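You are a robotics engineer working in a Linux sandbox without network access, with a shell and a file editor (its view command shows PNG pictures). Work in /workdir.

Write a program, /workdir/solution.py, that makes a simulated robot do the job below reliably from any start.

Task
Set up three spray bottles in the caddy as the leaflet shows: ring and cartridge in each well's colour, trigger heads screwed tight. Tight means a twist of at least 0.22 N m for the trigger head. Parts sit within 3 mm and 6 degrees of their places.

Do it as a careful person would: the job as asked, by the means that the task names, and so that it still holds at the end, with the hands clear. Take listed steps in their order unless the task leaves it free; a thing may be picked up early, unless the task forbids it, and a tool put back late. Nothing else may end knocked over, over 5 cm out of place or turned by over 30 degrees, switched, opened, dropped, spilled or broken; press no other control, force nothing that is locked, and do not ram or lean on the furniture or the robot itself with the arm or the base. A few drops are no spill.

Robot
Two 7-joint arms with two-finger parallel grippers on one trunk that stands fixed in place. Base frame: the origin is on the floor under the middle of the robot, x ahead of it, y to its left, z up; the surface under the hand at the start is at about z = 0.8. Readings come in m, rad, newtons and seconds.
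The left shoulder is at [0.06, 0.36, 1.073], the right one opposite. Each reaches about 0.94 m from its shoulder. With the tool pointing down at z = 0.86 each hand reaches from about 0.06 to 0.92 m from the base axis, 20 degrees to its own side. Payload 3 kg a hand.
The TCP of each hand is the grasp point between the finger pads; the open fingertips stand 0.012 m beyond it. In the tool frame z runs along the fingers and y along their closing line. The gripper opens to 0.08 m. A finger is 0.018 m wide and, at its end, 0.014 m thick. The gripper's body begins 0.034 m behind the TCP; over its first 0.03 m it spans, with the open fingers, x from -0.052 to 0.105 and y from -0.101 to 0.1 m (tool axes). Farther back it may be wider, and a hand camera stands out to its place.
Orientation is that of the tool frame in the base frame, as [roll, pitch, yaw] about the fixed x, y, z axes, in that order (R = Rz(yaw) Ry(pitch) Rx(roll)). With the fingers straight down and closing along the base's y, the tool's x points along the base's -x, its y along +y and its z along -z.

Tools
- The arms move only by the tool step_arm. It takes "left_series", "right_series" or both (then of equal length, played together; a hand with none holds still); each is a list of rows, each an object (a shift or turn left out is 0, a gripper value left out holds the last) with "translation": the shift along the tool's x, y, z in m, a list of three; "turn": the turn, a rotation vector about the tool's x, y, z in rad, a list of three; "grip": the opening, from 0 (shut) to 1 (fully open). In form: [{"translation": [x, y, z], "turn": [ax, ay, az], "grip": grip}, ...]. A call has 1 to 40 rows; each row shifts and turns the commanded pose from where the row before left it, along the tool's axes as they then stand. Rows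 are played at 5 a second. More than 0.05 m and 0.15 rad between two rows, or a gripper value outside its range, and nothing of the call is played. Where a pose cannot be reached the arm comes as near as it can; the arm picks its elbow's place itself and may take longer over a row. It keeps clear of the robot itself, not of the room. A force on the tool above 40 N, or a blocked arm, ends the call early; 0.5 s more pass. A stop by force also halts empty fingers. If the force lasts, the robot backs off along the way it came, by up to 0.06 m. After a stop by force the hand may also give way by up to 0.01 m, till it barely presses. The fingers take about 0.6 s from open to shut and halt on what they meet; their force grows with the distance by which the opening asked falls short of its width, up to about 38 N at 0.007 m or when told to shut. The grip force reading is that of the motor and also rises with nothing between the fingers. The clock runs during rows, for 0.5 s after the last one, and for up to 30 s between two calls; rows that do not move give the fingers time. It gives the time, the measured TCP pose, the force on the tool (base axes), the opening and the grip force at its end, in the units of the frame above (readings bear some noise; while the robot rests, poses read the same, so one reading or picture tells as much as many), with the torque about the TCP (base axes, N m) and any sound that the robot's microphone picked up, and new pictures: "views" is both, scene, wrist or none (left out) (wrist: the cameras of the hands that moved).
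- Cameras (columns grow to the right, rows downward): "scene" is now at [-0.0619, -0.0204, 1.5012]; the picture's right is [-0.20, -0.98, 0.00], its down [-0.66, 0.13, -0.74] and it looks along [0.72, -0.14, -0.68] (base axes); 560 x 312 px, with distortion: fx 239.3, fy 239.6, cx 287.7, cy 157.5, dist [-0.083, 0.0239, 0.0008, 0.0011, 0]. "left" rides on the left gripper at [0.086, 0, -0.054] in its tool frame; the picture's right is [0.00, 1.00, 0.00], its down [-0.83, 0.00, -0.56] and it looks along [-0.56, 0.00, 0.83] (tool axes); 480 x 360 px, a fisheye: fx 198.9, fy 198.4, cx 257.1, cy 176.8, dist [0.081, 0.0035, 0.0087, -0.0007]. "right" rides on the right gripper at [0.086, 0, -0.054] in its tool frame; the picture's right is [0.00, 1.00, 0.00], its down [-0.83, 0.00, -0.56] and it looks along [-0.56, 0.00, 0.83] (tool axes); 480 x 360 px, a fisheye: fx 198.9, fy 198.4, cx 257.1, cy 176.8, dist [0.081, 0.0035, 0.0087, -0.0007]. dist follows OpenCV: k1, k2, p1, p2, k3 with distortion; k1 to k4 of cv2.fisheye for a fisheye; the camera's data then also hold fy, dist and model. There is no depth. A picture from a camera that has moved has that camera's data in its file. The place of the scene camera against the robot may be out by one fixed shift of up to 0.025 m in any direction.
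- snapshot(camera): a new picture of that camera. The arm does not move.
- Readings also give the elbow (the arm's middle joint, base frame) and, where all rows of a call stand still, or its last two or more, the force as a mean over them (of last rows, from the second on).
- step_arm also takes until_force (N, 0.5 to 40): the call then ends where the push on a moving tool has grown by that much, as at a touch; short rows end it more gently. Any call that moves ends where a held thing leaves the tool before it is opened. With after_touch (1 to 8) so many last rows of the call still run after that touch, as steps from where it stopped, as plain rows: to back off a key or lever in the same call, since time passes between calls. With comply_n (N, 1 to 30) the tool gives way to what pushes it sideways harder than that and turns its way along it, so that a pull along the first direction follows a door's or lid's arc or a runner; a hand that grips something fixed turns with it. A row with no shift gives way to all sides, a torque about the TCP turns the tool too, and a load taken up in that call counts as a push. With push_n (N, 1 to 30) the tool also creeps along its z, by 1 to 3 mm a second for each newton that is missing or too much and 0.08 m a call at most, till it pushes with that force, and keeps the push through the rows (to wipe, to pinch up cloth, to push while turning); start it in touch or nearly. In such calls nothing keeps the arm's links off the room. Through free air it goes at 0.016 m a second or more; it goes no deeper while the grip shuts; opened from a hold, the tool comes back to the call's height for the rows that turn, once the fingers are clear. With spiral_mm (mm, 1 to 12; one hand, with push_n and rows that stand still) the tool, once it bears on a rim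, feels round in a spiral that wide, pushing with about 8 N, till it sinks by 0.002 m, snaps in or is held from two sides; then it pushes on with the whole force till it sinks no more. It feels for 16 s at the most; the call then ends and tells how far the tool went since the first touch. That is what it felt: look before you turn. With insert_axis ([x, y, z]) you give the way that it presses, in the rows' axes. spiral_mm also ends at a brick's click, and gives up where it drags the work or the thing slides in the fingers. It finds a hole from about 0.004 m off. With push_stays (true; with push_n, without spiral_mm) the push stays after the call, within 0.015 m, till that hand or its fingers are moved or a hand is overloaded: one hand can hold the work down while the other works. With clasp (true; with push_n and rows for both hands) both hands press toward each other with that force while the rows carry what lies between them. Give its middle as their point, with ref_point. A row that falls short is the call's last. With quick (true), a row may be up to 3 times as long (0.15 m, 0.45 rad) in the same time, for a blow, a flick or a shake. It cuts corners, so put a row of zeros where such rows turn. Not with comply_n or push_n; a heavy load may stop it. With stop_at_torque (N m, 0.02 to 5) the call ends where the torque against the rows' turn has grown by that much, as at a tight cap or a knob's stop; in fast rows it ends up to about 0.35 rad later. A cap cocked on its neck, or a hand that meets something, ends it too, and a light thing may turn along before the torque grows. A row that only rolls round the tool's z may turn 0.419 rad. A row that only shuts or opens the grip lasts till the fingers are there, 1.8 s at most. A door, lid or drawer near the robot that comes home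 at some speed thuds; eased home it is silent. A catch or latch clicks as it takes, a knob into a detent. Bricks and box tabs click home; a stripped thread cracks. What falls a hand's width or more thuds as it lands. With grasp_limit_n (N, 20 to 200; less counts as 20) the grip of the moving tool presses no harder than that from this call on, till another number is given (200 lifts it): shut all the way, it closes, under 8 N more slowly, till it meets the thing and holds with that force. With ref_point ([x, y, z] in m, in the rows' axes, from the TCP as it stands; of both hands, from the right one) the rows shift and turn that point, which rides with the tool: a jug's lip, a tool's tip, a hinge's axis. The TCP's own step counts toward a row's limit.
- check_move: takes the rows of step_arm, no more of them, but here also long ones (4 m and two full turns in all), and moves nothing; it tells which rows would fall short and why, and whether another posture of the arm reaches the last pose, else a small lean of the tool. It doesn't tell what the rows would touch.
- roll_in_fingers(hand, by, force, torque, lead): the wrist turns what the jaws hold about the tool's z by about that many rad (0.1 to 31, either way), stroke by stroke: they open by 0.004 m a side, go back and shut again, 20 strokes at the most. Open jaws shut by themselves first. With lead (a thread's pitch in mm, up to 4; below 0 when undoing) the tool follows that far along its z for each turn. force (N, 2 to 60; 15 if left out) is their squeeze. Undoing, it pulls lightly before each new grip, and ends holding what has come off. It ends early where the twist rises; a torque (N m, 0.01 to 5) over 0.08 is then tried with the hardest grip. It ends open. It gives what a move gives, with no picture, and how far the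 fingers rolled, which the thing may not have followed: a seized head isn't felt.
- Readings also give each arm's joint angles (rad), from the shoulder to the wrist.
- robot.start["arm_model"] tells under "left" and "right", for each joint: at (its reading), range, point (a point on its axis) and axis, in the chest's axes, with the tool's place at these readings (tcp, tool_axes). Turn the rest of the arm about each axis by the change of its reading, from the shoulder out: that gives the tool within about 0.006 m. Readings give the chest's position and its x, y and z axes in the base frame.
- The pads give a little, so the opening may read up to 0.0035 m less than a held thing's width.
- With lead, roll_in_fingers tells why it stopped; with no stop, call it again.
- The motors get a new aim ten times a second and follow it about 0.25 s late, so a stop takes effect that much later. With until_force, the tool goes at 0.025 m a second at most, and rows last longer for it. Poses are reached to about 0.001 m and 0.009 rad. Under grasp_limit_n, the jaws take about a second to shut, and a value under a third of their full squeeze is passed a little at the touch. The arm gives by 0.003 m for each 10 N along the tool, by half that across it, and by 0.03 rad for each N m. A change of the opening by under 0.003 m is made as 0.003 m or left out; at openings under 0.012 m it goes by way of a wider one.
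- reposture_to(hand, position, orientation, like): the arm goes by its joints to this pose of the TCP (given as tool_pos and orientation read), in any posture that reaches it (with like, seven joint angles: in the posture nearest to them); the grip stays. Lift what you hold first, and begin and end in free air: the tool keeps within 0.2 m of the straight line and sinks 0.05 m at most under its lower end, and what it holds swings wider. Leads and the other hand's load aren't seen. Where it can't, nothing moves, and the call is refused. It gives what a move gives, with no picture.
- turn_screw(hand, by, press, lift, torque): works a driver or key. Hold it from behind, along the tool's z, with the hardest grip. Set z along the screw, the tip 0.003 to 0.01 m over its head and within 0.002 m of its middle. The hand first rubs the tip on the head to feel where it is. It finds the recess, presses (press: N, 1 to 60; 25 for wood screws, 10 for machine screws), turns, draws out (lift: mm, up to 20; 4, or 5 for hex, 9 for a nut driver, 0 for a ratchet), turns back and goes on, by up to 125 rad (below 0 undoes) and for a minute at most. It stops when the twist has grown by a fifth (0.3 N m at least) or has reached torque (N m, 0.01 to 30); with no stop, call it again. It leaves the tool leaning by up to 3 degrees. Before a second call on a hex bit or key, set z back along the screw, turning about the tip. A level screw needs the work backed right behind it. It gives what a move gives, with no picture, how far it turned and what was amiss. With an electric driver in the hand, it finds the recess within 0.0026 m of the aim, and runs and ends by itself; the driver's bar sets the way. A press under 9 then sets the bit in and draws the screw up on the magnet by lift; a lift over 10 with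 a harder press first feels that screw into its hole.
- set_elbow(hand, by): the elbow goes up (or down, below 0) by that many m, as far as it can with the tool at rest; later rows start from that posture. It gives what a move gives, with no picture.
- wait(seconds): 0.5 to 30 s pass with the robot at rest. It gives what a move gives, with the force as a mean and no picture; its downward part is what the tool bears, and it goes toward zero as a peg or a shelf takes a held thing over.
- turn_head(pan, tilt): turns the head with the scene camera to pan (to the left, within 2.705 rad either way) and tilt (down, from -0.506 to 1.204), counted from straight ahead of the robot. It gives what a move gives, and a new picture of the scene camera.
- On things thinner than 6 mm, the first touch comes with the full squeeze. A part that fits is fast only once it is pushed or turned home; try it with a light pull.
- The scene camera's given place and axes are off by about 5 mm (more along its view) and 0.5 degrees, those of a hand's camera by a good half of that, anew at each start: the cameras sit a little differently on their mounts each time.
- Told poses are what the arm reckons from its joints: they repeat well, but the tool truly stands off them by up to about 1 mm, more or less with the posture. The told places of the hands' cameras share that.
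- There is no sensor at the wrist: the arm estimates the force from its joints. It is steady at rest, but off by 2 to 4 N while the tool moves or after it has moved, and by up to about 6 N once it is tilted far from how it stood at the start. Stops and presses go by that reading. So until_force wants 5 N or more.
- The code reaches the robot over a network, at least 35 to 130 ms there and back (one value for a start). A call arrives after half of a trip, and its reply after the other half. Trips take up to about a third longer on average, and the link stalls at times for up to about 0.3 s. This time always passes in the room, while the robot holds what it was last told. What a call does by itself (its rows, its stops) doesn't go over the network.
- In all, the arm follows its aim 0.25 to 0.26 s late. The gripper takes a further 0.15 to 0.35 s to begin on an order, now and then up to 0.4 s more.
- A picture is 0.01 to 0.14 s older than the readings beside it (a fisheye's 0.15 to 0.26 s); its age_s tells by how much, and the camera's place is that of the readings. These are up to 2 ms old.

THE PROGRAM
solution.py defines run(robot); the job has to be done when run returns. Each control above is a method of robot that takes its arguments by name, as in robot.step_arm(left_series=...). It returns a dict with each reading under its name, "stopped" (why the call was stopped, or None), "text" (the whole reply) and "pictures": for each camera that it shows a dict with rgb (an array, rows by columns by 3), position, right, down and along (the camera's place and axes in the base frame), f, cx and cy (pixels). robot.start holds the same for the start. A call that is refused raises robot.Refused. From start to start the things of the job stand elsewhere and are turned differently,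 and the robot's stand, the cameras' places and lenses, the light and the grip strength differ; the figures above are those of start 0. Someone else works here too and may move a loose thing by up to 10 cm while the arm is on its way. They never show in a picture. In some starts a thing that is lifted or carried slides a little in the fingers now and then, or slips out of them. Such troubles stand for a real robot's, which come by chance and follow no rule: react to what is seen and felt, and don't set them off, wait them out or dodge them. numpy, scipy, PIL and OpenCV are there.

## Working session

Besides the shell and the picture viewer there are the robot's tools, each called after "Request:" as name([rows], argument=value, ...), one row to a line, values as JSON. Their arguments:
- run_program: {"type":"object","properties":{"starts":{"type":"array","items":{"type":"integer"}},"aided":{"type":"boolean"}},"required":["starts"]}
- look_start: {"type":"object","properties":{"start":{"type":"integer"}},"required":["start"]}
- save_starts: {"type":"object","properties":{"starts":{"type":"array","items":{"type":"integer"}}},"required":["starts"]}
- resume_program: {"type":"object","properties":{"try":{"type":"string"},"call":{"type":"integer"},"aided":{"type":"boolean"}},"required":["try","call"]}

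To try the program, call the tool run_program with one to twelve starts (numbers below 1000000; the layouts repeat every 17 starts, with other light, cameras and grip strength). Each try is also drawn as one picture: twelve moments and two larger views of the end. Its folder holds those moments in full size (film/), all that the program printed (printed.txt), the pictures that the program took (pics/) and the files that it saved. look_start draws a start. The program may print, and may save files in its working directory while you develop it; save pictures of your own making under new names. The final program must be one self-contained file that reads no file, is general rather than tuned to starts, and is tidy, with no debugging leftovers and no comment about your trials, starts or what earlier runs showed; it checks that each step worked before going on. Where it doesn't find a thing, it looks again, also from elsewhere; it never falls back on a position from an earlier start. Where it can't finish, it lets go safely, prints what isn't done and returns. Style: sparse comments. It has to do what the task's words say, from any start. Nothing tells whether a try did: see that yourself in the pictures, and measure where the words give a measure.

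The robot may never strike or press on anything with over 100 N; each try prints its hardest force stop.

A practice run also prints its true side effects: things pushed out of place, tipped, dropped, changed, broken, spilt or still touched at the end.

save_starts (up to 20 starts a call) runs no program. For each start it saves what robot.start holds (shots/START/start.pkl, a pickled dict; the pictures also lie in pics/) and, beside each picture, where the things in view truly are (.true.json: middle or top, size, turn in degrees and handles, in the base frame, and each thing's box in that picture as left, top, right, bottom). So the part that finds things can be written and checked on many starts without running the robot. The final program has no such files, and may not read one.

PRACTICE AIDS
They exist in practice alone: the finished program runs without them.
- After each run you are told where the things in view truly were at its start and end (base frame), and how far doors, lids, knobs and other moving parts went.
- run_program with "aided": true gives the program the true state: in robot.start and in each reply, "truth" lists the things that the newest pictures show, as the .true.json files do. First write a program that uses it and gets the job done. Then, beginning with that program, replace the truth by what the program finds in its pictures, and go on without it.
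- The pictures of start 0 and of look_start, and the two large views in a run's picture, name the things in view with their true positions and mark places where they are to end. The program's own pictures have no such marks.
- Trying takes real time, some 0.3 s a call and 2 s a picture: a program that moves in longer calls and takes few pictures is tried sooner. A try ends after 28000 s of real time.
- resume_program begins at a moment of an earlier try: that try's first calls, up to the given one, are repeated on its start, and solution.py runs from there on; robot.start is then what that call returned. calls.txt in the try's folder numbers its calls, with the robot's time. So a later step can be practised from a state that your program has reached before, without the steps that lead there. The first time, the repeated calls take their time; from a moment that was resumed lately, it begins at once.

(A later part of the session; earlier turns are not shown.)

Request:
run_program(starts=[140,141,142,144,146,148,151,152], aided=true)

```text
start 140: the program ran to its end; ended at 1281 s after 603 calls; force stops 0; side effects: none; picture: runs/042_start140/film.png
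truly, at the start (base frame, m): square bottle middle [0.875, 0.009, 0.87], turned -5.0 degrees; red code ring middle [0.565, -0.369, 0.818], turned -40.0 degrees; red refill cartridge middle [0.593, -0.512, 0.836], turned -11.0 degrees; square bottle middle [0.599, 0.005, 0.87], turned 77.0 degrees; blue code ring middle [0.776, -0.346, 0.818], turned -21.0 degrees; blue refill cartridge middle [0.676, -0.551, 0.836], turned 12.0 degrees; square bottle middle [0.715, 0.051, 0.87], turned -99.0 degrees; green code ring middle [0.74, -0.551, 0.818], turned -119.0 degrees; green refill cartridge middle [0.844, -0.443, 0.836], turned -3.0 degrees; trigger head middle [0.716, 0.191, 0.834], turned 80.0 degrees; trigger head middle [0.606, -0.194, 0.836], turned 100.0 degrees; trigger head middle [0.877, -0.175, 0.835], turned -179.0 degrees; bottle caddy middle [0.685, -0.18, 0.833], turned -90.0 degrees; bottle caddy board middle [0.72, -0.18, 0.863], turned -90.0 degrees; bottle caddy leaflet middle [0.731, 0.484, 0.933], turned -88.0 degrees
truly, at the end (base frame, m): square bottle middle [0.677, -0.084, 0.874], turned -97.0 degrees; red code ring middle [0.678, -0.084, 0.908], turned -4.0 degrees; red refill cartridge middle [0.677, -0.084, 0.911], turned -45.0 degrees; square bottle middle [0.67, -0.284, 0.874], turned 84.0 degrees; blue code ring middle [0.674, -0.184, 0.908], turned -115.0 degrees; blue refill cartridge middle [0.674, -0.184, 0.911], turned -10.0 degrees; square bottle middle [0.674, -0.184, 0.874], turned -97.0 degrees; green code ring middle [0.67, -0.284, 0.908], turned -73.0 degrees; green refill cartridge middle [0.67, -0.284, 0.911], turned -56.0 degrees; trigger head middle [0.657, -0.284, 0.904], turned -89.0 degrees; trigger head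 middle [0.664, -0.084, 0.904], turned -89.0 degrees; trigger head middle [0.661, -0.184, 0.904], turned -93.0 degrees
truly, parts that move: blue trigger turns from 0 (shut) to 30 (open) degrees: -0 at the start, -0 to -0 on the way, -0 at the end; kitchen cleaner trigger turns from 0 (shut) to 20 (open) degrees: -0 at the start, -0 to -0 on the way, -0 at the end; left double base unit door turns from 0 (shut) to 108 (open) degrees: 0 at the start, 0 to 0 on the way, 0 at the end; blue nozzle turns from 0 (shut) to 90 (open) degrees: 0 at the start, 0 to 0 on the way, 0 at the end; right double base unit door turns from 0 (shut) to 108 (open) degrees: 0 at the start, 0 to 0 on the way, 0 at the end; top drawer slides from 0 (shut) to 475 (open) mm: 0 at the start, 0 to 0 on the way, 0 at the end
Trying again: the right hand was stopped or lost its part on the way up.
Trying again: the right hand was stopped or lost its part on the way up.
Trying again: the right hand was stopped or lost its part on the way up.
Trying again: the head is no longer where it was.
Trying again: the right hand was stopped or lost its part on the way up.
All three bottles are set up.

start 141: the program ran to its end; ended at 1002 s after 480 calls; force stops 0; side effects: none; picture: runs/042_start141/film.png
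truly, at the start (base frame, m): square bottle middle [0.681, 0.097, 0.87], turned 34.0 degrees; red code ring middle [0.773, -0.289, 0.818], turned -5.0 degrees; red refill cartridge middle [0.682, -0.619, 0.836], turned -98.0 degrees; square bottle middle [0.765, 0.043, 0.87], turned -95.0 degrees; blue code ring middle [0.504, -0.496, 0.816], turned -62.0 degrees; blue refill cartridge middle [0.66, -0.566, 0.836], turned 176.0 degrees; square bottle middle [0.541, 0.096, 0.87], turned 149.0 degrees; green code ring middle [0.52, -0.62, 0.815], turned 118.0 degrees; green refill cartridge middle [0.55, -0.243, 0.836], turned -68.0 degrees; trigger head middle [0.746, -0.202, 0.836], turned -141.0 degrees; trigger head middle [0.562, -0.125, 0.836], turned -136.0 degrees; trigger head middle [0.535, -0.384, 0.836], turned 66.0 degrees; bottle caddy middle [0.635, -0.23, 0.833], turned -90.0 degrees; bottle caddy leaflet middle [0.674, 0.423, 0.933], turned -94.0 degrees; bottle caddy board middle [0.67, -0.23, 0.863], turned -90.0 degrees
truly, at the end (base frame, m): square bottle middle [0.631, -0.23, 0.874], turned -6.0 degrees; red code ring middle [0.632, -0.13, 0.908], turned -28.0 degrees; red refill cartridge middle [0.632, -0.13, 0.911], turned -115.0 degrees; square bottle middle [0.632, -0.13, 0.874], turned -96.0 degrees; blue code ring middle [0.631, -0.231, 0.908], turned -76.0 degrees; blue refill cartridge middle [0.631, -0.23, 0.911], turned 111.0 degrees; square bottle middle [0.629, -0.33, 0.874], turned 174.0 degrees; green code ring middle [0.63, -0.331, 0.908], turned -60.0 degrees; green refill cartridge middle [0.629, -0.33, 0.911], turned -73.0 degrees; trigger head middle [0.618, -0.23, 0.904], turned -93.0 degrees; trigger head middle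 [0.616, -0.33, 0.904], turned -91.0 degrees; trigger head middle [0.619, -0.131, 0.904], turned -90.0 degrees
truly, parts that move: blue trigger turns from 0 (shut) to 30 (open) degrees: -0 at the start, -0 to -0 on the way, -0 at the end; top drawer slides from 0 (shut) to 475 (open) mm: 0 at the start, 0 to 0 on the way, 0 at the end; right double base unit door turns from 0 (shut) to 108 (open) degrees: 0 at the start, 0 to 0 on the way, 0 at the end; left double base unit door turns from 0 (shut) to 108 (open) degrees: 0 at the start, 0 to 0 on the way, 0 at the end; kitchen cleaner trigger turns from 0 (shut) to 20 (open) degrees: -0 at the start, -0 to -0 on the way, -0 at the end; blue nozzle turns from 0 (shut) to 90 (open) degrees: 0 at the start, 0 to 0 on the way, 0 at the end
Trying again: the right hand was stopped or lost its part on the way up.
Trying again: the head is no longer where it was.
All three bottles are set up.

start 142: the program ran to its end; ended at 1094 s after 508 calls; force stops 0; side effects: none; picture: runs/042_start142/film.png
truly, at the start (base frame, m): square bottle middle [0.677, -0.064, 0.87], turned 75.0 degrees; red code ring middle [0.587, -0.616, 0.818], turned -171.0 degrees; red refill cartridge middle [0.713, -0.457, 0.836], turned -1.0 degrees; square bottle middle [0.585, 0.098, 0.87], turned -22.0 degrees; blue code ring middle [0.644, -0.257, 0.818], turned -84.0 degrees; blue refill cartridge middle [0.715, -0.391, 0.836], turned -170.0 degrees; square bottle middle [0.677, 0.022, 0.87], turned -113.0 degrees; green code ring middle [0.481, -0.626, 0.816], turned -13.0 degrees; green refill cartridge middle [0.42, -0.598, 0.836], turned -11.0 degrees; trigger head middle [0.609, -0.153, 0.836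], turned 66.0 degrees; trigger head middle [0.732, -0.314, 0.838], turned -52.0 degrees; trigger head middle [0.42, -0.294, 0.836], turned 29.0 degrees; bottle caddy middle [0.535, -0.23, 0.833], turned -90.0 degrees; bottle caddy board middle [0.57, -0.23, 0.863], turned -90.0 degrees; bottle caddy leaflet middle [0.594, 0.411, 0.933], turned -88.0 degrees; blue nozzle middle [0.928, 0.023, 1.068], turned to 0.0 degrees (shut 0.0, open 90.0)
truly, at the end (base frame, m): square bottle middle [0.535, -0.229, 0.874], turned 85.0 degrees; red code ring middle [0.536, -0.129, 0.908], turned -109.0 degrees; red refill cartridge middle [0.536, -0.129, 0.911], turned -55.0 degrees; square bottle middle [0.536, -0.129, 0.874], turned -5.0 degrees; blue code ring middle [0.535, -0.23, 0.908], turned 114.0 degrees; blue refill cartridge middle [0.535, -0.229, 0.911], turned -33.0 degrees; square bottle middle [0.534, -0.329, 0.874], turned 175.0 degrees; green code ring middle [0.535, -0.329, 0.908], turned 148.0 degrees; green refill cartridge middle [0.534, -0.329, 0.911], turned -37.0 degrees; trigger head middle [0.522, -0.13, 0.904], turned -88.0 degrees; trigger head middle [0.522, -0.229, 0.904], turned -91.0 degrees; trigger head middle [0.521, -0.33, 0.904], turned -88.0 degrees
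truly, parts that move: blue nozzle turns from 0 (shut) to 90 (open) degrees: 0 at the start, 0 to 0 on the way, 0 at the end; blue trigger turns from 0 (shut) to 30 (open) degrees: -0 at the start, -0 to -0 on the way, -0 at the end; right double base unit door turns from 0 (shut) to 108 (open) degrees: 0 at the start, 0 to 0 on the way, 0 at the end; kitchen cleaner trigger turns from 0 (shut) to 20 (open) degrees: -0 at the start, -0 to -0 on the way, -0 at the end; left double base unit door turns from 0 (shut) to 108 (open) degrees: 0 at the start, 0 to 0 on the way, 0 at the end
Trying again: the right hand was stopped or lost its part on the way up.
Trying again: the head slipped out of the fingers.
Trying again: the head is no longer where it was.
All three bottles are set up.

start 144: the program ran to its end; ended at 1028 s after 482 calls; force stops 0; side effects: none; picture: runs/042_start144/film.png
truly, at the start (base frame, m): square bottle middle [0.515, 0.236, 0.87], turned -36.0 degrees; red code ring middle [0.5, -0.18, 0.818], turned 108.0 degrees; red refill cartridge middle [0.774, -0.356, 0.836], turned 166.0 degrees; square bottle middle [0.721, 0.1, 0.87], turned -1.0 degrees; blue code ring middle [0.489, -0.291, 0.818], turned 21.0 degrees; blue refill cartridge middle [0.66, -0.548, 0.812], turned -178.0 degrees; square bottle middle [0.713, 0.202, 0.87], turned -86.0 degrees; green code ring middle [0.507, -0.489, 0.818], turned 53.0 degrees; green refill cartridge middle [0.618, -0.467, 0.836], turned 62.0 degrees; trigger head middle [0.478, 0.027, 0.836], turned 41.0 degrees; trigger head middle [0.694, 0.025, 0.836], turned -101.0 degrees; trigger head middle [0.513, -0.056, 0.836], turned -124.0 degrees; bottle caddy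 middle [0.585, -0.13, 0.833], turned -90.0 degrees; bottle caddy leaflet middle [0.59, 0.543, 0.933], turned -90.0 degrees; bottle caddy board middle [0.62, -0.13, 0.863], turned -90.0 degrees; sponge middle [0.89, -0.21, 0.816]
truly, at the end (base frame, m): square bottle middle [0.585, -0.23, 0.874], turned -5.0 degrees; red code ring middle [0.585, -0.03, 0.908], turned -108.0 degrees; red refill cartridge middle [0.585, -0.03, 0.911], turned -130.0 degrees; square bottle middle [0.585, -0.13, 0.874], turned -5.0 degrees; blue code ring middle [0.585, -0.13, 0.908], turned 49.0 degrees; blue refill cartridge middle [0.585, -0.13, 0.911], turned -166.0 degrees; square bottle middle [0.585, -0.03, 0.874], turned -95.0 degrees; green code ring middle [0.585, -0.23, 0.908], turned 107.0 degrees; green refill cartridge middle [0.585, -0.23, 0.911], turned 24.0 degrees; trigger head middle [0.572, -0.13, 0.904], turned -89.0 degrees; trigger head middle [0.572, -0.23, 0.904], turned -90.0 degrees; trigger head middle [0.572, -0.031, 0.904], turned -88.0 degrees
truly, parts that move: kitchen cleaner trigger turns from 0 (shut) to 20 (open) degrees: -0 at the start, -0 to -0 on the way, -0 at the end; blue trigger turns from 0 (shut) to 30 (open) degrees: -0 at the start, -0 to -0 on the way, -0 at the end; top drawer slides from 0 (shut) to 475 (open) mm: 0 at the start, 0 to 0 on the way, 0 at the end; right double base unit door turns from 0 (shut) to 108 (open) degrees: 0 at the start, 0 to 0 on the way, 0 at the end; left double base unit door turns from 0 (shut) to 108 (open) degrees: 0 at the start, 0 to 0 on the way, 0 at the end; blue nozzle turns from 0 (shut) to 90 (open) degrees: 0 at the start, 0 to 0 on the way, 0 at the end
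Trying again: the fingers missed the red cartridge.
All three bottles are set up.

start 146: the program ran to its end; ended at 900 s after 440 calls; force stops 0; side effects: none; picture: runs/042_start146/film.png
truly, at the start (base frame, m): square bottle middle [0.521, 0.127, 0.87], turned -12.0 degrees; red code ring middle [0.639, -0.444, 0.818], turned -171.0 degrees; red refill cartridge middle [0.519, -0.535, 0.836], turned 51.0 degrees; square bottle middle [0.63, 0.197, 0.87], turned 165.0 degrees; blue code ring middle [0.814, -0.491, 0.818], turned -126.0 degrees; blue refill cartridge middle [0.738, -0.294, 0.836], turned -16.0 degrees; square bottle middle [0.767, -0.104, 0.87], turned -45.0 degrees; green code ring middle [0.684, -0.56, 0.818], turned 104.0 degrees; green refill cartridge middle [0.741, -0.602, 0.812], turned -5.0 degrees; trigger head middle [0.528, -0.066, 0.836], turned 59.0 degrees; trigger head middle [0.777, 0.058, 0.833], turned 0.0 degrees; trigger head middle [0.771, -0.396, 0.836], turned 170.0 degrees; bottle caddy middle [0.635, -0.18, 0.833], turned -90.0 degrees; bottle caddy board middle [0.67, -0.18, 0.863], turned -90.0 degrees; bottle caddy leaflet middle [0.658, 0.472, 0.933], turned -96.0 degrees
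truly, at the end (base frame, m): square bottle middle [0.636, -0.08, 0.874], turned -6.0 degrees; red code ring middle [0.636, -0.081, 0.908], turned -115.0 degrees; square bottle middle [0.636, -0.18, 0.874], turned -5.0 degrees; blue code ring middle [0.636, -0.18, 0.908], turned -54.0 degrees; square bottle middle [0.635, -0.28, 0.874], turned -5.0 degrees; green code ring middle [0.635, -0.28, 0.908], turned 168.0 degrees; trigger head middle [0.622, -0.281, 0.904], turned -88.0 degrees; trigger head middle [0.623, -0.081, 0.904], turned -88.0 degrees; trigger head middle [0.623, -0.18, 0.904], turned -90.0 degrees
truly, parts that move: blue trigger turns from 0 (shut) to 30 (open) degrees: -0 at the start, -0 to -0 on the way, -0 at the end; top drawer slides from 0 (shut) to 475 (open) mm: 0 at the start, 0 to 0 on the way, 0 at the end; right double base unit door turns from 0 (shut) to 108 (open) degrees: 0 at the start, 0 to 0 on the way, 0 at the end; kitchen cleaner trigger turns from 0 (shut) to 20 (open) degrees: -0 at the start, -0 to -0 on the way, -0 at the end; left double base unit door turns from 0 (shut) to 108 (open) degrees: 0 at the start, 0 to 0 on the way, 0 at the end; blue nozzle turns from 0 (shut) to 90 (open) degrees: 0 at the start, 0 to 0 on the way, 0 at the end
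All three bottles are set up.

start 148: the program ran to its end; ended at 1158 s after 547 calls; force stops 0; side effects: none; picture: runs/042_start148/film.png
truly, at the start (base frame, m): square bottle middle [0.647, 0.131, 0.87], turned -14.0 degrees; red code ring middle [0.662, -0.615, 0.818], turned 102.0 degrees; red refill cartridge middle [0.741, -0.283, 0.836], turned 134.0 degrees; square bottle middle [0.533, 0.143, 0.87], turned -49.0 degrees; blue code ring middle [0.573, -0.511, 0.818], turned 6.0 degrees; blue refill cartridge middle [0.749, -0.455, 0.836], turned -71.0 degrees; square bottle middle [0.736, 0.07, 0.87], turned -112.0 degrees; green code ring middle [0.501, -0.573, 0.818], turned -10.0 degrees; green refill cartridge middle [0.759, -0.593, 0.836], turned 74.0 degrees; trigger head middle [0.771, -0.181, 0.844], turned -42.0 degrees; trigger head middle [0.469, -0.129, 0.832], turned 60.0 degrees; trigger head middle [0.48, -0.371, 0.836], turned 72.0 degrees; bottle caddy middle [0.585, -0.23, 0.833], turned -90.0 degrees; bottle caddy board middle [0.62, -0.23, 0.863], turned -90.0 degrees; bottle caddy leaflet middle [0.643, 0.425, 0.933], turned -90.0 degrees; measuring jug middle [0.925, 0.15, 0.872], turned 110.0 degrees
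truly, at the end (base frame, m): square bottle middle [0.584, -0.23, 0.874], turned -6.0 degrees; red code ring middle [0.585, -0.13, 0.908], turned 175.0 degrees; red refill cartridge middle [0.585, -0.13, 0.911], turned -101.0 degrees; square bottle middle [0.585, -0.13, 0.874], turned -96.0 degrees; blue code ring middle [0.584, -0.23, 0.908], turned 62.0 degrees; blue refill cartridge middle [0.585, -0.23, 0.911], turned -112.0 degrees; square bottle middle [0.583, -0.33, 0.874], turned -96.0 degrees; green code ring middle [0.583, -0.329, 0.908], turned 59.0 degrees; green refill cartridge middle [0.583, -0.33, 0.911], turned -98.0 degrees; trigger head middle [0.572, -0.13, 0.904], turned -91.0 degrees; trigger head middle [0.571, -0.23, 0.904], turned -89.0 degrees; trigger head middle [0.57, -0.33, 0.904], turned -90.0 degrees
truly, parts that move: blue nozzle turns from 0 (shut) to 90 (open) degrees: 0 at the start, 0 to 0 on the way, 0 at the end; blue trigger turns from 0 (shut) to 30 (open) degrees: -0 at the start, -0 to -0 on the way, -0 at the end; kitchen cleaner trigger turns from 0 (shut) to 20 (open) degrees: -0 at the start, -0 to -0 on the way, -0 at the end; top drawer slides from 0 (shut) to 475 (open) mm: 0 at the start, 0 to 0 on the way, 0 at the end; right double base unit door turns from 0 (shut) to 108 (open) degrees: 0 at the start, 0 to 0 on the way, 0 at the end; left double base unit door turns from 0 (shut) to 108 (open) degrees: 0 at the start, 0 to 0 on the way, 0 at the end
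Trying again: the green cartridge is no longer where it was.
All three bottles are set up.

start 151: the program ran to its end; ended at 965 s after 456 calls; force stops 0; side effects: none; picture: runs/042_start151/film.png
truly, at the start (base frame, m): square bottle middle [0.53, -0.153, 0.87], turned -37.0 degrees; red code ring middle [0.736, -0.572, 0.818], turned -179.0 degrees; red refill cartridge middle [0.559, -0.299, 0.836], turned 137.0 degrees; square bottle middle [0.706, 0.098, 0.87], turned 44.0 degrees; blue code ring middle [0.81, -0.533, 0.818], turned 117.0 degrees; blue refill cartridge middle [0.717, -0.324, 0.836], turned 172.0 degrees; square bottle middle [0.545, 0.091, 0.87], turned -142.0 degrees; green code ring middle [0.698, -0.479, 0.818], turned -90.0 degrees; green refill cartridge middle [0.657, -0.536, 0.836], turned -113.0 degrees; trigger head middle [0.736, -0.385, 0.836], turned -110.0 degrees; trigger head middle [0.817, -0.253, 0.833], turned 34.0 degrees; trigger head middle [0.819, -0.353, 0.836], turned -97.0 degrees; bottle caddy leaflet middle [0.652, 0.416, 0.933], turned -87.0 degrees; bottle caddy middle [0.635, -0.23, 0.833], turned -90.0 degrees
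truly, at the end (base frame, m): square bottle middle [0.634, -0.33, 0.874], turned -5.0 degrees; red code ring middle [0.635, -0.129, 0.908], turned -125.0 degrees; red refill cartridge middle [0.635, -0.13, 0.911], turned 115.0 degrees; square bottle middle [0.635, -0.13, 0.874], turned 84.0 degrees; blue code ring middle [0.635, -0.23, 0.908], turned -172.0 degrees; blue refill cartridge middle [0.634, -0.23, 0.911], turned 74.0 degrees; square bottle middle [0.635, -0.23, 0.874], turned 175.0 degrees; green code ring middle [0.634, -0.329, 0.908], turned -68.0 degrees; green refill cartridge middle [0.634, -0.33, 0.911], turned -151.0 degrees; trigger head middle [0.621, -0.33, 0.904], turned -89.0 degrees; trigger head middle [0.621, -0.23, 0.904], turned -90.0 degrees; trigger head middle [0.622, -0.13, 0.904], turned -89.0 degrees
truly, parts that move: blue trigger turns from 0 (shut) to 30 (open) degrees: -0 at the start, -0 to -0 on the way, -0 at the end; kitchen cleaner trigger turns from 0 (shut) to 20 (open) degrees: -0 at the start, -0 to -0 on the way, -0 at the end; right double base unit door turns from 0 (shut) to 108 (open) degrees: 0 at the start, 0 to 0 on the way, 0 at the end; left double base unit door turns from 0 (shut) to 108 (open) degrees: 0 at the start, 0 to 0 on the way, 0 at the end; top drawer slides from 0 (shut) to 475 (open) mm: 0 at the start, 0 to 0 on the way, 0 at the end; blue nozzle turns from 0 (shut) to 90 (open) degrees: 0 at the start, 0 to 0 on the way, 0 at the end
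Trying again: the head slipped out of the fingers.
All three bottles are set up.

start 152: the program ran to its end; ended at 941 s after 441 calls; force stops 0; side effects: none; picture: runs/042_start152/film.png
truly, at the start (base frame, m): square bottle middle [0.495, 0.008, 0.87], turned 96.0 degrees; red code ring middle [0.451, -0.38, 0.815], turned -73.0 degrees; red refill cartridge middle [0.66, -0.091, 0.836], turned -175.0 degrees; square bottle middle [0.714, 0.146, 0.87], turned 108.0 degrees; blue code ring middle [0.753, -0.506, 0.818], turned 120.0 degrees; blue refill cartridge middle [0.465, -0.273, 0.836], turned 122.0 degrees; square bottle middle [0.491, 0.176, 0.87], turned 7.0 degrees; green code ring middle [0.734, -0.413, 0.818], turned 163.0 degrees; green refill cartridge middle [0.482, -0.216, 0.836], turned -149.0 degrees; trigger head middle [0.683, -0.216, 0.836], turned -110.0 degrees; trigger head middle [0.591, 0.125, 0.836], turned -28.0 degrees; trigger head middle [0.62, -0.371, 0.836], turned 166.0 degrees; bottle caddy middle [0.585, -0.13, 0.833], turned -90.0 degrees; bottle caddy board middle [0.62, -0.13, 0.863], turned -90.0 degrees; blue trigger middle [0.978, 0.123, 1.032], turned to -0.0 degrees (shut 0.0, open 30.0); spray head middle [0.971, 0.072, 0.945], turned -97.0 degrees
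truly, at the end (base frame, m): square bottle middle [0.584, -0.229, 0.874], turned 84.0 degrees; red code ring middle [0.586, -0.029, 0.908], turned -46.0 degrees; red refill cartridge middle [0.586, -0.029, 0.911], turned 87.0 degrees; square bottle middle [0.586, -0.029, 0.874], turned 84.0 degrees; blue code ring middle [0.585, -0.129, 0.908], turned 180.0 degrees; blue refill cartridge middle [0.585, -0.13, 0.911], turned 51.0 degrees; square bottle middle [0.585, -0.129, 0.874], turned -6.0 degrees; green code ring middle [0.584, -0.23, 0.908], turned -112.0 degrees; green refill cartridge middle [0.584, -0.23, 0.911], turned 163.0 degrees; trigger head middle [0.573, -0.029, 0.904], turned -90.0 degrees; trigger head middle [0.57, -0.229, 0.904], turned -90.0 degrees; trigger head middle [0.572, -0.129, 0.904], turned -89.0 degrees
truly, parts that move: blue trigger turns from 0 (shut) to 30 (open) degrees: -0 at the start, -0 to -0 on the way, -0 at the end; left double base unit door turns from 0 (shut) to 108 (open) degrees: 0 at the start, 0 to 0 on the way, 0 at the end; top drawer slides from 0 (shut) to 475 (open) mm: 0 at the start, 0 to 0 on the way, 0 at the end; right double base unit door turns from 0 (shut) to 108 (open) degrees: 0 at the start, 0 to 0 on the way, 0 at the end; kitchen cleaner trigger turns from 0 (shut) to 20 (open) degrees: -0 at the start, -0 to -0 on the way, -0 at the end; blue nozzle turns from 0 (shut) to 90 (open) degrees: 0 at the start, 0 to 0 on the way, 0 at the end
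All three bottles are set up.
```

```bash
cd /workdir; grep -E "PLAN|TROUBLE|FOUND|stop:|slide off|BUG|FAST" runs/042_start140/log.txt | grep -v "stop: step_arm the torque" | cut -c1-200 | head -70
```

```text
[46 66s c17] FOUND bR[  56 -166]t0:0.86 rC[-126 -332]t0:0.84 gR[  21 -371]t0:0.84 rR[-155 -189]t0:0.84 hH[157   5]t100:0.82 gC[ 124 -263]t0:0.82 bC[ -43 -371]t0:0.81 hH[-114  -14]t102:0.79 hH[ -4 371]
[46 66s c48] PLAN head [157   5  23] -> mat [-111 -274   39] right cost 37 rough True w12 o21 z147 tilt 11/15
[58 114s c51]   stop: step_arm stopped in row 5 (right hand): F; the 
[58 119s c51]   slide off [  42.1   -5.8 -134.8] [-0.1  0.  -0.3] [ 4.1  1.  -1. ]
[58 119s c51] TROUBLE the right hand was stopped or lost its part on the way up
[59 119s c53]   stop: step_arm stopped in row 3 (right hand): F; the 
[59 122s c53]   slide off [  53.1    0.8 -117. ] [-0.  -0.3 -0.1] [ 5.4  0.8 -1.3]
[60 122s c56]   stop: step_arm stopped in row 2 (right hand): F; the 
[60 126s c56]   slide off [  44.8    0.2 -136.6] [-0.  -0.1  0.1] [ 7.7  1.4 -1.8]
[61 126s c56]   stop: step_arm stopped in row 1 (right hand): F; the 
[61 127s c56]   slide off [ 0.4 -0.5 17. ] [ 0.4 -0.6 -0.1] [ 2.6 -1.7 -0.8]
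[76 148s c58] FOUND bR[  56 -166]t0:0.86 rC[-127 -332]t0:0.84 gR[  20 -371]t0:0.84 rR[-155 -189]t0:0.84 gC[ 124 -262]t0:0.82 bC[ -44 -371]t0:0.81 hH[-114  -14]t102:0.79 hH[ -5 372]t105:0.78 bB[ -6 232
[76 148s c73] PLAN head [156   5  24] -> mat [ 125 -308   39] right cost 70 rough True w59 o80 z131 tilt 12/12
[85 181s c73]   stop: step_arm stopped in row 40 (right hand): F; the
[85 190s c73]   slide off [ -0.7  -0.6 -43.8] [ 0.   0.5 -0.5] [-0.2 -3.  -2.9]
[85 190s c73] TROUBLE the right hand was stopped or lost its part on the way up
[91 203s c73]   slide off [-1.  -0.2  1.2] [ 0.  -0.1  0.1] [ 2.6 -1.  -1.3]
[95 212s c74] PLAN bottle [-122  185   58] -> well [ -35 -100    4] right cost 1 rough False w49 o66 z82 tilt 0/0
[110 238s c75]   slide off [-0.4  0.1  1.4] [-0.2  0.2 -0.2] [-0.6 -1.9  0.7]
[114 246s c75] PLAN bottle [ -6 232  58] -> well [-35   0   4] right cost 1 rough False w49 o66 z82 tilt 0/0
[130 278s c78] PLAN bottle [154 190  58] -> mat [-110  230    0] left cost 3 rough True w28 o41 z110 tilt 38/38
[142 306s c78]   slide off [ 0.7 -0.   2.9] [ 0.1 -0.3  0.1] [-1.3  0.2  2.6]
[144 311s c78]   slide off [-0.3  0.2 -2.2] [0. 0. 0.] [-0.6 -0.2 -2.7]
[146 312s c79] PLAN bottle [-109  229   58] -> well [-35 100   4] right cost 1 rough False w49 o66 z82 tilt 0/0
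[163 347s c81] PLAN green ring [  20 -371    6] -> well [-35 -99  91] right cost 3 rough False w44 o58 z14 tilt 0/0
[184 383s c82] PLAN red ring [-155 -189    6] -> well [-35 101  91] right cost 3 rough False w44 o58 z14 tilt 0/0
[204 418s c83] PLAN blue ring [  56 -166    6] -> well [-34   0  91] right cost 4 rough False w44 o58 z14 tilt 0/0
[225 454s c84] PLAN blue cartridge [ -44 -371   25] -> well [-35   0  88] right cost 2 rough False w28 o42 z48 tilt 0/0
[245 490s c85] PLAN red cartridge [-127 -332   25] -> well [-35 100  88] right cost 2 rough False w28 o42 z48 tilt 0/0
[262 522s c86] PLAN green cartridge [ 124 -262   25] -> well [ -35 -101   88] right cost 2 rough False w28 o42 z48 tilt 0/0
[279 552s c87] PLAN head [  49 -293   24] -> post [ 115 -120    4] right cost 17 rough False w36 o45 z103 tilt 16/85
[299 593s c90] PLAN head [ 103 -116   81] -> well [-34  -1  18] right cost 14 rough False w21 o44 z149 tilt 13/13
[319 636s c91]   slide off [0.1 0.4 2. ] [-0.1 -0.1 -0.2] [-0.5 -1.7  2.3]
[321 641s c91] FAST head
[336 680s c92]   stop: step_arm stopped in row 5 (right hand): the torque grew by the amount asked; the commanded pose is 
[340 685s c92]   stop: step_arm stopped in row 17 (right hand): the torque grew by the amount asked; the commanded pose is
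[345 698s c92]   slide off [ 1.8 -0.4 -6.7] [ 0.2  0.4 -1.8] [ 0.7 -2.6 -3. ]
[347 700s c101] PLAN head [ -5 372  23] -> mat [-20 330  39] left cost 22 rough True w4 o14 z72 tilt 19/29
[363 742s c101]   slide off [0.1 0.3 1.7] [-0.2 -0.1 -0.3] [-1.5  0.5  1.9]
[365 748s c102]   slide off [-0.9 -0.4 -1.3] [0. 0. 0.] [-1.  0. -2.]
[367 749s c102] PLAN head [-71 271  24] -> post [ 115 -120    4] right cost 17 rough False w36 o45 z103 tilt 16/85
[385 785s c105]   stop: step_arm stopped in row 19 (right hand): F; the
[385 791s c105]   slide off [ 0.7  0.5 15.4] [-0.1  0.1 -0. ] [ 0.1 -0.7  0.2]
[387 792s c106]   stop: step_arm stopped in row 8 (right hand): F; the 
[387 794s c106]   slide off [15.2 55.  -5.4] [-0.1 -0.  -0.2] [ 5.1 -0.5 -1.3]
[387 794s c106] TROUBLE the right hand was stopped or lost its part on the way up
[388 794s c106]   stop: step_arm stopped in row 5 (right hand): F; the 
[388 796s c106]   slide off [17.6 63.9 -4.8] [-0.1 -0.  -0.3] [ 3.8  0.  -1.8]
[389 796s c106]   stop: step_arm stopped in row 5 (right hand): F; the 
[389 798s c106]   slide off [17.3 64.2 -5.8] [ 0.3 -0.1 -0.1] [ 5.9 -1.8 -2.5]
[403 818s c110] FOUND hH[-109  -11]t102:0.79 hH[ 112 -108]t0:0.74 missing [] fixed 2
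[403 818s c111] PLAN head [ 112 -108   83] -> well [ -37 -100   18] right cost 3 rough False w21 o44 z149 tilt 0/0
[418 856s c112]   slide off [-0.  -0.7  2.1] [-0.2 -0.1  0.2] [-0.5 -2.1  1.6]
[429 891s c112]   stop: step_arm stopped in row 17 (right hand): the torque grew by the amount asked; the commanded pose is
[433 902s c112]   slide off [ 0.  -0.4 -5.2] [-0.  -0.1 -1. ] [-0.1 -2.1 -1.7]
[435 903s c119] PLAN head [-109  -11   25] -> mat [   3 -287   39] right cost 12 rough True w59 o70 z124 tilt 28/30
[441 920s c119] TROUBLE the head is no longer where it was
[442 923s c119]   slide off [-0.2 -0.7  1.5] [0. 0. 0.] [ 0.8 -2.3 -4.1]
[458 948s c122] FOUND hH[-113  -13]t102:0.83 missing [] fixed 2
[458 948s c129] PLAN head [-113  -13   25] -> mat [ 122 -308   39] right cost 10 rough True w59 o71 z124 tilt 10/12
[473 990s c129]   slide off [-0.6 -0.1  2.9] [-0.1  0.3  0.1] [-2.  -1.8  2.9]
[475 995s c129]   slide off [-1.1  0.2 -2.3] [-0.1 -0.6  0.1] [ 0.4 -3.2 -1.2]
[477 996s c130] PLAN head [  46 -294   24] -> post [ 114 -121    4] right cost 4 rough False w36 o45 z103 tilt 16/85
[495 1029s c133]   stop: step_arm stopped in row 19 (right hand): F; the
[495 1035s c133]   slide off [ 0.7 -0.3 15.6] [-0.  -0.4  0.2] [ 0.2 -2.7 -0.7]
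[497 1036s c133]   stop: step_arm stopped in row 9 (right hand): F; the 
[497 1038s c133]   slide off [16.7 54.8 -5.1] [-0.1 -0.  -0.2] [ 3.7 -2.4 -2. ]
[497 1038s c133] TROUBLE the right hand was stopped or lost its part on the way up
[498 1038s c133]   stop: step_arm stopped in row 4 (right hand): F; the 
[498 1040s c133]   slide off [17.2 65.1 -6.1] [0.1 0.  0.1] [ 2.2 -1.8 -2.5]
```

View /workdir/runs/042_start140/film.png

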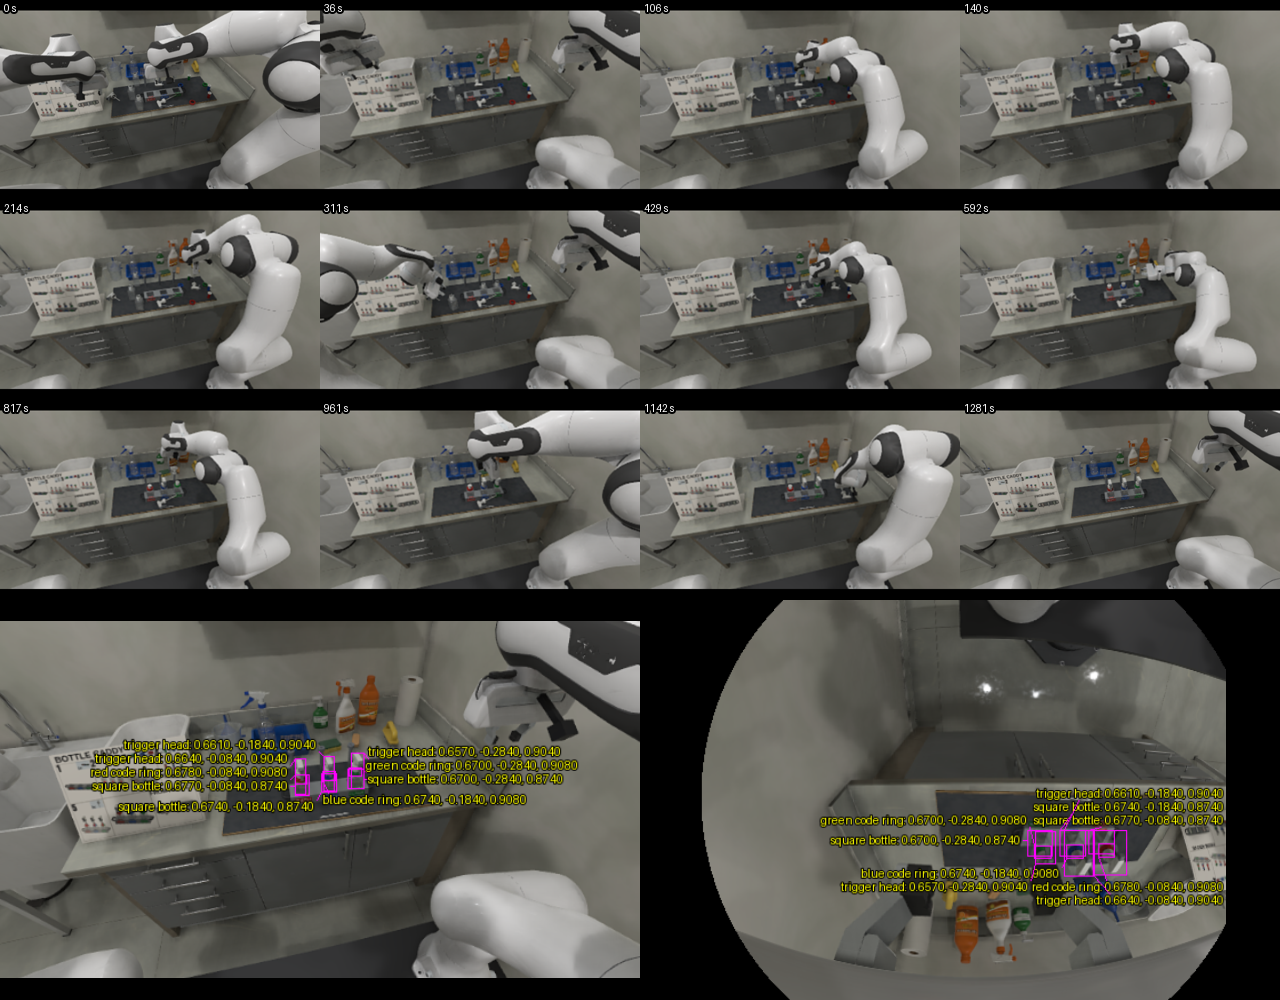

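```bash
cd /workdir; sed -n '/^\[367 /,/^\[403 /p' runs/042_start140/log.txt | cut -c1-220 | head -30; for s in 141 142 144 148 151; do echo == $s; grep -B7 -A1 TROUBLE runs/042_start$s/log.txt | cut -c1-170; done
```

```text
[367 749s c102]   track head #61 s0.85 d[-1.2 -0.5] -0.7 err[-1.   0.2  0. ] tilt 101/101 yaw -144.0
[367 749s c102] PLAN head [-71 271  24] -> post [ 115 -120    4] right cost 17 rough False w36 o45 z103 tilt 16/85
[371 758s c103]   track head #62 s0.86 d[ 0.7 -0. ] 0.1 err[-0.3  0.2 -0. ] tilt 101/101 yaw -144.0
[379 775s c104]   grip #63 w34.7 s0.68 tube 0.90 [-0.3  0.1 -1. ] [-0.  -0.7 -0.1] err[-0.2 -0.5 -0.5] tilt 1/1 yaw -104.0
[379 775s c104]   track post #63 s0.65 d[0.  0.2] 0.0 
[384 785s c105]   grip #64 w34.7 s0.79  [ 0.1 -0.   1.1] [-0.   0.6  0. ] err[0.2 0.2 0.6] tilt 0/0 yaw -104.0
[385 785s c105]   stop: step_arm stopped in row 19 (right hand): F; the
[385 791s c105]   slide off [ 0.7  0.5 15.4] [-0.1  0.1 -0. ] [ 0.1 -0.7  0.2]
[385 791s c105]   enter left 14.9 w34.7 err[-0.2 -0.5 -0.5] tilt 1/1 yaw -104.0
[387 792s c106]   stop: step_arm stopped in row 8 (right hand): F; the 
[387 794s c106]   slide off [15.2 55.  -5.4] [-0.1 -0.  -0.2] [ 5.1 -0.5 -1.3]
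[387 794s c106] TROUBLE the right hand was stopped or lost its part on the way up
[388 794s c106]   stop: step_arm stopped in row 5 (right hand): F; the 
[388 796s c106]   slide off [17.6 63.9 -4.8] [-0.1 -0.  -0.3] [ 3.8  0.  -1.8]
[389 796s c106]   stop: step_arm stopped in row 5 (right hand): F; the 
[389 798s c106]   slide off [17.3 64.2 -5.8] [ 0.3 -0.1 -0.1] [ 5.9 -1.8 -2.5]
[403 818s c110] FOUND hH[-109  -11]t102:0.79 hH[ 112 -108]t0:0.74 missing [] fixed 2
== 141
[320 644s c61]   track post #53 s0.69 d[ 0.7 -0.5] 0.0 
[325 655s c62]   grip #54 w34.6 s0.64  [ 0.8 -0.   3.5] [0. 2. 0.] err[1.3 0.9 0.7] tilt 2/0 yaw -117.0
[326 655s c62]   stop: step_arm stopped in row 18 (right hand): F; the
[326 660s c62]   slide off [ 0.4 -0.7 15.7] [ 0.4 -0.4  0.3] [-1.8  1.6  2.5]
[326 660s c62]   enter left 15.2 w34.6 err[1.  0.1 0.4] tilt 1/1 yaw -117.0
[328 661s c62]   stop: step_arm stopped in row 11 (right hand): F; the
[328 664s c62]   slide off [14.6 48.9 -4.6] [-0.1 -0.  -0.2] [-0.6  3.1 -1.1]
[328 664s c62] TROUBLE the right hand was stopped or lost its part on the way up
[329 664s c62]   stop: step_arm stopped in row 3 (right hand): F; the 
--
[373 768s c68]   tighten True steps 2 tq 0.66
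[373 768s c68]   SCREWED to -10.8
[375 773s c68]   slide off [-0.4 -0.2 -4.9] [ 0.2  0.4 -1.5] [ 0.3 -0.7 -1. ]
[377 774s c68]   track head #62 s0.56 d[ 1.1 -0.2] 0.8 err[ 0.4 -0.2 -1.6] tilt 0/0 yaw -91.0
[377 774s c68]   track head #62 s0.57 d[0. 0.] -0.0 err[ 0.5 -0.2 -1.6] tilt 0/0 yaw -91.0
[377 774s c76] PLAN head [-131 -152   25] -> mat [  63 -308   39] right cost 8 rough True w4 o18 z77 tilt 15/16
[382 789s c76]   track head #63 s0.75 d[-5.1 -0. ] -0.5 err[0.6 0.3 1. ] tilt 102/101 yaw 65.0
[382 789s c76] TROUBLE the head is no longer where it was
[396 813s c79] FOUND hH[-137 -152]t101:0.83 missing [] fixed 2
== 142
[374 803s c73]   slide off [ 0.1 -0.5 -5.3] [-0. -0. -1.] [-1.3 -0.1 -0.1]
[376 804s c73]   track head #60 s0.59 d[ 1.1 -1.1] 2.1 err[ 1.1 -0.8 -1.5] tilt 0/0 yaw -88.0
[376 804s c73]   track head #60 s0.58 d[ 0. -0.] 0.1 err[ 1.1 -0.8 -1.5] tilt 0/0 yaw -88.0
[376 804s c79] PLAN head [39 77 25] -> mat [ 171 -246   39] right cost 13 rough True w59 o70 z124 tilt 16/17
[381 816s c79]   track head #61 s0.71 d[ 1.1 -0.1] 0.4 err[ 1.3 -0.7  0.9] tilt 101/101 yaw 66.0
[384 822s c79]   stop: step_arm stopped in row 5 (right hand): the held thing left the tool; the commanded pose is now the
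[384 824s c79]   slide off [  5.9 -12.1 -47.6] [0.  0.  0.4] [-0.8 -0.4  0.5]
[384 824s c79] TROUBLE the right hand was stopped or lost its part on the way up
[391 838s c80] TROUBLE the head slipped out of the fingers
[406 863s c82] FOUND hH[119 112]t7:0.49 missing [] fixed 2
[406 863s c83] PLAN head [119 112  87] -> well [-35  99  18] right cost 5 rough False w21 o44 z149 tilt 7/0
[413 878s c83]   track head #67 s0.16 d[0.6 2.4] 5.7 err[72.5 33.3 62.7] tilt 7/101 yaw 83.0
[413 878s c83] TROUBLE the head is no longer where it was
[425 894s c91] FOUND hH[47 81]t101:0.78 missing [] fixed 2
== 144
[172 327s c44]   track green cartridge #29 s0.73 d[-0.1 -0.5] 0.0 err[-0.3 -0.9  0.3] tilt 0/0 yaw 62.0
[179 341s c44]   track caddy #30 s0.72 d[0.2 0.3] -0.2 err[ 0.2 -0.5 -1.5] tilt 0/0 yaw -90.0
[179 341s c44]   track green ring #30 s0.72 d[ 0.3 -0.3] 0.0 err[-0.  -0.7  0.6] tilt 0/0 yaw 112.0
[182 348s c44]   enter left -1.0 w26.0 err[-0.2 -0.4 -0.2] tilt 0/1 yaw 29.0
[186 353s c44]   track green cartridge #31 s0.77 d[ 0.4 -0.1] -0.0 err[ 0.5 -0.4 -0.5] tilt 0/0 yaw 29.0
[186 353s c45] PLAN red cartridge [ 154 -226   24] -> well [-35 100  88] right cost 2 rough False w28 o42 z48 tilt 0/0
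[189 358s c45]   track red cartridge #32 s0.70 d[-0.2 -0.4] 0.0 err[-0.4 -1.1  0.3] tilt 0/0 yaw 166.0
[192 364s c45] TROUBLE the fingers missed the red cartridge
[206 386s c49] FOUND hH[-142  158]t101:0.79 hH[-107   75]t102:0.79 hH[ 74 155]t102:0.76 bC[  40 -418]t84:0.71 rC[  94 -300]t86:0.73 missing [] fixed 2
== 148
[198 377s c49]   track blue cartridge #37 s0.68 d[-0.9 -0.7] -0.0 err[-0.1  0.3  0.3] tilt 0/0 yaw -71.0
[205 390s c49]   track caddy #38 s0.67 d[-0.7  0.1] 0.0 err[ 0.2  0.7 -1.3] tilt 0/0 yaw -90.0
[205 390s c49]   track blue ring #38 s0.59 d[0.1 0.5] -0.0 err[0.1 1.2 0.7] tilt 0/0 yaw 68.0
[208 396s c49]   enter left -0.7 w26.0 err[-0.6  0.9 -0.5] tilt 0/0 yaw -107.0
[212 403s c49]   track blue cartridge #39 s0.63 d[ 1.8 -0. ] -0.0 err[ 1.   0.7 -0.4] tilt 0/0 yaw -107.0
[212 403s c50] PLAN green cartridge [ 139 -362   26] -> well [ -36 -100   88] right cost 2 rough False w28 o42 z48 tilt 2/0
[215 408s c50]   track green cartridge #40 s0.13 d[3.1 2.7] 0.0 err[ 15.6 -88.2  14.3] tilt 2/86 yaw 14.0
[215 408s c50] TROUBLE the green cartridge is no longer where it was
[216 412s c50]   slide off [-1.5 -2.1  0.7] [0. 0. 0.] [ 0.6 -0.9 -0.5]
== 151
[249 493s c56]   grip #43 w34.6 s0.58  [-0.4 -0.   0.5] [-0.   0.7  0. ] err[1.  2.7 0.3] tilt 1/1 yaw -100.0
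[250 499s c56]   enter left -0.4 w34.6 err[0.9 1.5 1.8] tilt 1/1 yaw -102.0
[254 508s c56]   track head #44 s0.54 d[-0.3  1.2] 1.5 err[ 0.3  2.9 -0.4] tilt 0/0 yaw -102.0
[254 508s c56] PLAN head [ 102 -116   81] -> well [-34   1  18] right cost 1 rough False w21 o44 z149 tilt 0/0
[262 520s c57]   track head #45 s0.73 d[-0.3 -1.8] 1.4 err[ 0.   1.1 -0.4] tilt 0/0 yaw -102.0
[265 526s c57]   stop: step_arm stopped in row 1 (right hand): the held thing left the tool; the commanded pose is now the
[265 527s c57]   slide off [ -0.5  -0.2 -99.4] [0. 0. 0.] [-1.4  0.9 -0.7]
[269 536s c57] TROUBLE the head slipped out of the fingers
[282 556s c62] FOUND hH[  66 -155]t101:0.79 hH[ 149 -123]t102:0.80 hH[ 102 -118]t1:0.69 missing [] fixed 2
```

```bash
cd /workdir; cat sh.py; cat src/d_arm.py | sed -n '/^# ---.*/,$p' | sed -n '75,175p'
```

```text
from dev import *
import sys
def show(run,ids,out='v/a.png',k=1.4,over=True,cols=3,crop=None):
    ims=[]
    for i in ids:
        v=shot(run,i); B=([v.scene.board]+v.scene.bodies()+([v.held] if v.held else [])) if (over and v.scene) else []
        im=draw(v,B,k=k,crop=crop); cv2.putText(im,f'#{i}',(4,16),0,.6,(255,255,0),2); ims.append(im)
    while len(ims)%cols: ims.append(0*ims[0])
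    cv2.imwrite(out,np.vstack([np.hstack(ims[r:r+cols]) for r in range(0,len(ims),cols)])[...,::-1])
if __name__=='__main__':
    a=sys.argv; ids=[int(x) for x in a[2].split(',')]; show(a[1],ids,k=float(a[3]) if len(a)>3 else 1.4,over=(len(a)<5 or a[4]=='1'),cols=min(len(ids),int(a[5]) if len(a)>5 else 2))
    """Signed distance from each point to the nearest of the boxes, whose upright edges may be rounded."""
    gaps = np.full(points.shape[:-1], np.inf, points.dtype)
    for box, radius in zip(boxes.astype(points.dtype), corners):
        x, y, z = (np.maximum(low - points[..., k], points[..., k] - high) for k, (low, high) in enumerate(box))
        gaps = np.minimum(gaps, beyond(beyond(x + radius, y + radius) - radius, z))
    return gaps


def beyond(a, b):
    return np.sqrt(np.maximum(a, 0) ** 2 + np.maximum(b, 0) ** 2) + np.minimum(np.maximum(a, b), 0)


# Tool frame: palm, its bulge in two steps, flange, plug, camera, boom, wrist, knob. A finger counts y from its pad.
HAND = MM * np.array([[(-18.5, 18.5), (-104, 104), (-104, -35)], [(-25.5, 25.5), (-104, 0), (-92, -70)],
                      [(-32, 32), (-104, 0), (-140, -92)], [(-32.5, 32.5), (-45, 50), (-105, -88)],
                      [(-54, 0), (-16, 16), (-82, -47)], [(72, 113), (-18, 18), (-85, -47)],
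                      [(20, 100), (-14, 14), (-102, -70)], [(-45, 45), (-45, 45), (-215, -105)],
                      [(0, 80), (0, 80), (-158, -112)]])
HAND_CORNERS = [radius * MM for radius in (6, 6, 10, 32, 4, 2, 2, 45, 28)]
FINGER = MM * np.array([[(-9, 9), (0, 14.5), (-7.5, 12)], [(-10, 10), (0, 20), (-14, -7.5)],
                        [(-11, 11), (3, 26), (-35, -14)]])
# Board frame: what the hands may come close to, and the walls, shelf and stored things that they keep off.
FLOORS = np.array([[(-0.2, 1), (-1, 2), (-1, COUNTER - MAT)], [(-0.16, 0.16), (-0.39, 0.39), (-1, 0)]])
KEEP_OFF = MM * np.array([
    [(-999, 999), (-999, -620), (-99, 999)], [(440, 999), (-999, 999), (-99, 999)], [(250, 999), (-999, 999), (590, 999)],
    [(226, 999), (-999, 999), (-99, 24)], [(210, 999), (0, 280), (-99, 52)], [(205, 999), (-430, -340), (-99, 72)],
    [(245, 999), (300, 999), (-99, 150)], [(290, 999), (140, 290), (-99, 300)], [(335, 999), (-999, 999), (-99, 300)],
    [(140, 999), (500, 999), (-99, 150)]])
FAR = 25 * MM


def hand_gaps(points, T, opening, sweep=0.0, far=14 * MM):
    """The least distance of the hand at each pose from the points; sweep adds its way in along z."""
    hand, finger = HAND.copy(), FINGER.copy()
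    hand[:, 2, 0] -= sweep
    finger[:, 2, 0] -= sweep
    half, gaps = np.broadcast_to(opening, len(T)) / 2, np.full(len(T), far)
    for k in range(0, len(T), 24):
        rows = np.arange(k, min(k + 24, len(T)))
        middles = T[rows, :3, 3] - 0.08 * T[rows, :3, 2]
        near = points[((points > middles.min(0) - 0.16) & (points < middles.max(0) + 0.16)).all(1)]
        back = inv(T[rows]).astype(np.float32)
        x, y, z = (back[:, :3, :3] @ near.T.astype(np.float32) + back[:, :3, 3:]).swapaxes(0, 1)
        pad = abs(y) - half[rows, None].astype(np.float32)
        by_hand = (z < far - 35 * MM) & (abs(y) < 104 * MM + far) & (abs(x - 30 * MM) < 84 * MM + far)
        by_finger = (z < far + 12 * MM) & (abs(x) < 11 * MM + far) & (abs(pad - 13 * MM) < 13 * MM + far)
        for close, across, boxes, corners in ((by_hand, y, hand, HAND_CORNERS), (by_finger, pad, finger, (0, 0, 0))):
            counts = close.sum(1)
            if counts.any():
                found = box_gaps(np.array([x[close], across[close], z[close]]).T, boxes, corners)
                hit = rows[counts > 0]
                gaps[hit] = np.minimum(gaps[hit], np.minimum.reduceat(found, (counts.cumsum() - counts)[counts > 0]))
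    return gaps


class World:
    """What stands in the way: the given bodies and the room around the board."""

    def __init__(self, board, bodies, zones=()):
        self.back, self.bodies, self.zones = inv(board.T), [board, *bodies], np.array([*KEEP_OFF, *zones])
        self.points = np.vstack([body.skin for body in self.bodies])
        self.tree = cKDTree(self.points)

    def room_gaps(self, T, opening):
        """Distances of the hand from the floors and from the zones."""
        hand, finger = (np.vstack([block(*box) for box in boxes]) for boxes in (HAND, FINGER))
        finger = finger + np.broadcast_to(opening, len(T))[:, None, None] * Y / 2
        corners = np.hstack([np.tile(hand, (len(T), 1, 1)), finger, finger * (1, -1, 1)])
        corners = carry(self.back @ T, corners).astype(np.float32)
        floors = box_gaps(corners, FLOORS)
        floors[:, :len(hand)] -= 3 * MM
        return floors.min(1), box_gaps(corners, self.zones).min(1)

    def arm_gaps(self, arm, q):
        """The least distance of the arm from anything, the other arm included."""
        spine = arm.spine(q)
        room = box_gaps(carry(self.back, spine[:, :-1]), np.vstack([FLOORS, self.zones]))
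        things = self.tree.query(spine[:, :-1], distance_upper_bound=0.1)[0]
        twin = np.linalg.norm(spine[:, :, None] - arm.twin, axis=-1).min((1, 2)) - 0.22
        return np.minimum(np.minimum(room, things).min(1) - 62 * MM, np.minimum(twin, FAR))

    def load_gaps(self, points):
        """For each row of points, the least distances from the room and from the bodies; below 0 inside them."""
        room = box_gaps(carry(self.back, points), np.vstack([FLOORS, self.zones])).min(1) + 4 * MM
        gaps, low, high = np.full(len(points), FAR), points.min(1) - FAR, points.max(1) + FAR
        for body in self.bodies:
            for piece in body.shape.pieces:
                corners = carry(body.T, piece.corners)
                rows = np.flatnonzero(((high > corners.min(0)) & (low < corners.max(0))).all(1))
                if len(rows) and piece.radius < 0.3:
                    row, k = np.nonzero(((points[rows] > corners.min(0) - FAR) & (points[rows] < corners.max(0) + FAR)).all(2))
                    np.minimum.at(gaps, rows[row], -piece.depth(carry(inv(body.T), points[rows[row], k])))
        return np.array([room, gaps])

    def gaps(self, T, opening):
        """The least distance of the hand from anything; the fingers may come closer to the floors."""
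        floors, zones = self.room_gaps(T, opening)
        return np.min([floors + 3 * MM, zones, hand_gaps(self.points, T, opening, far=FAR)], 0)
```

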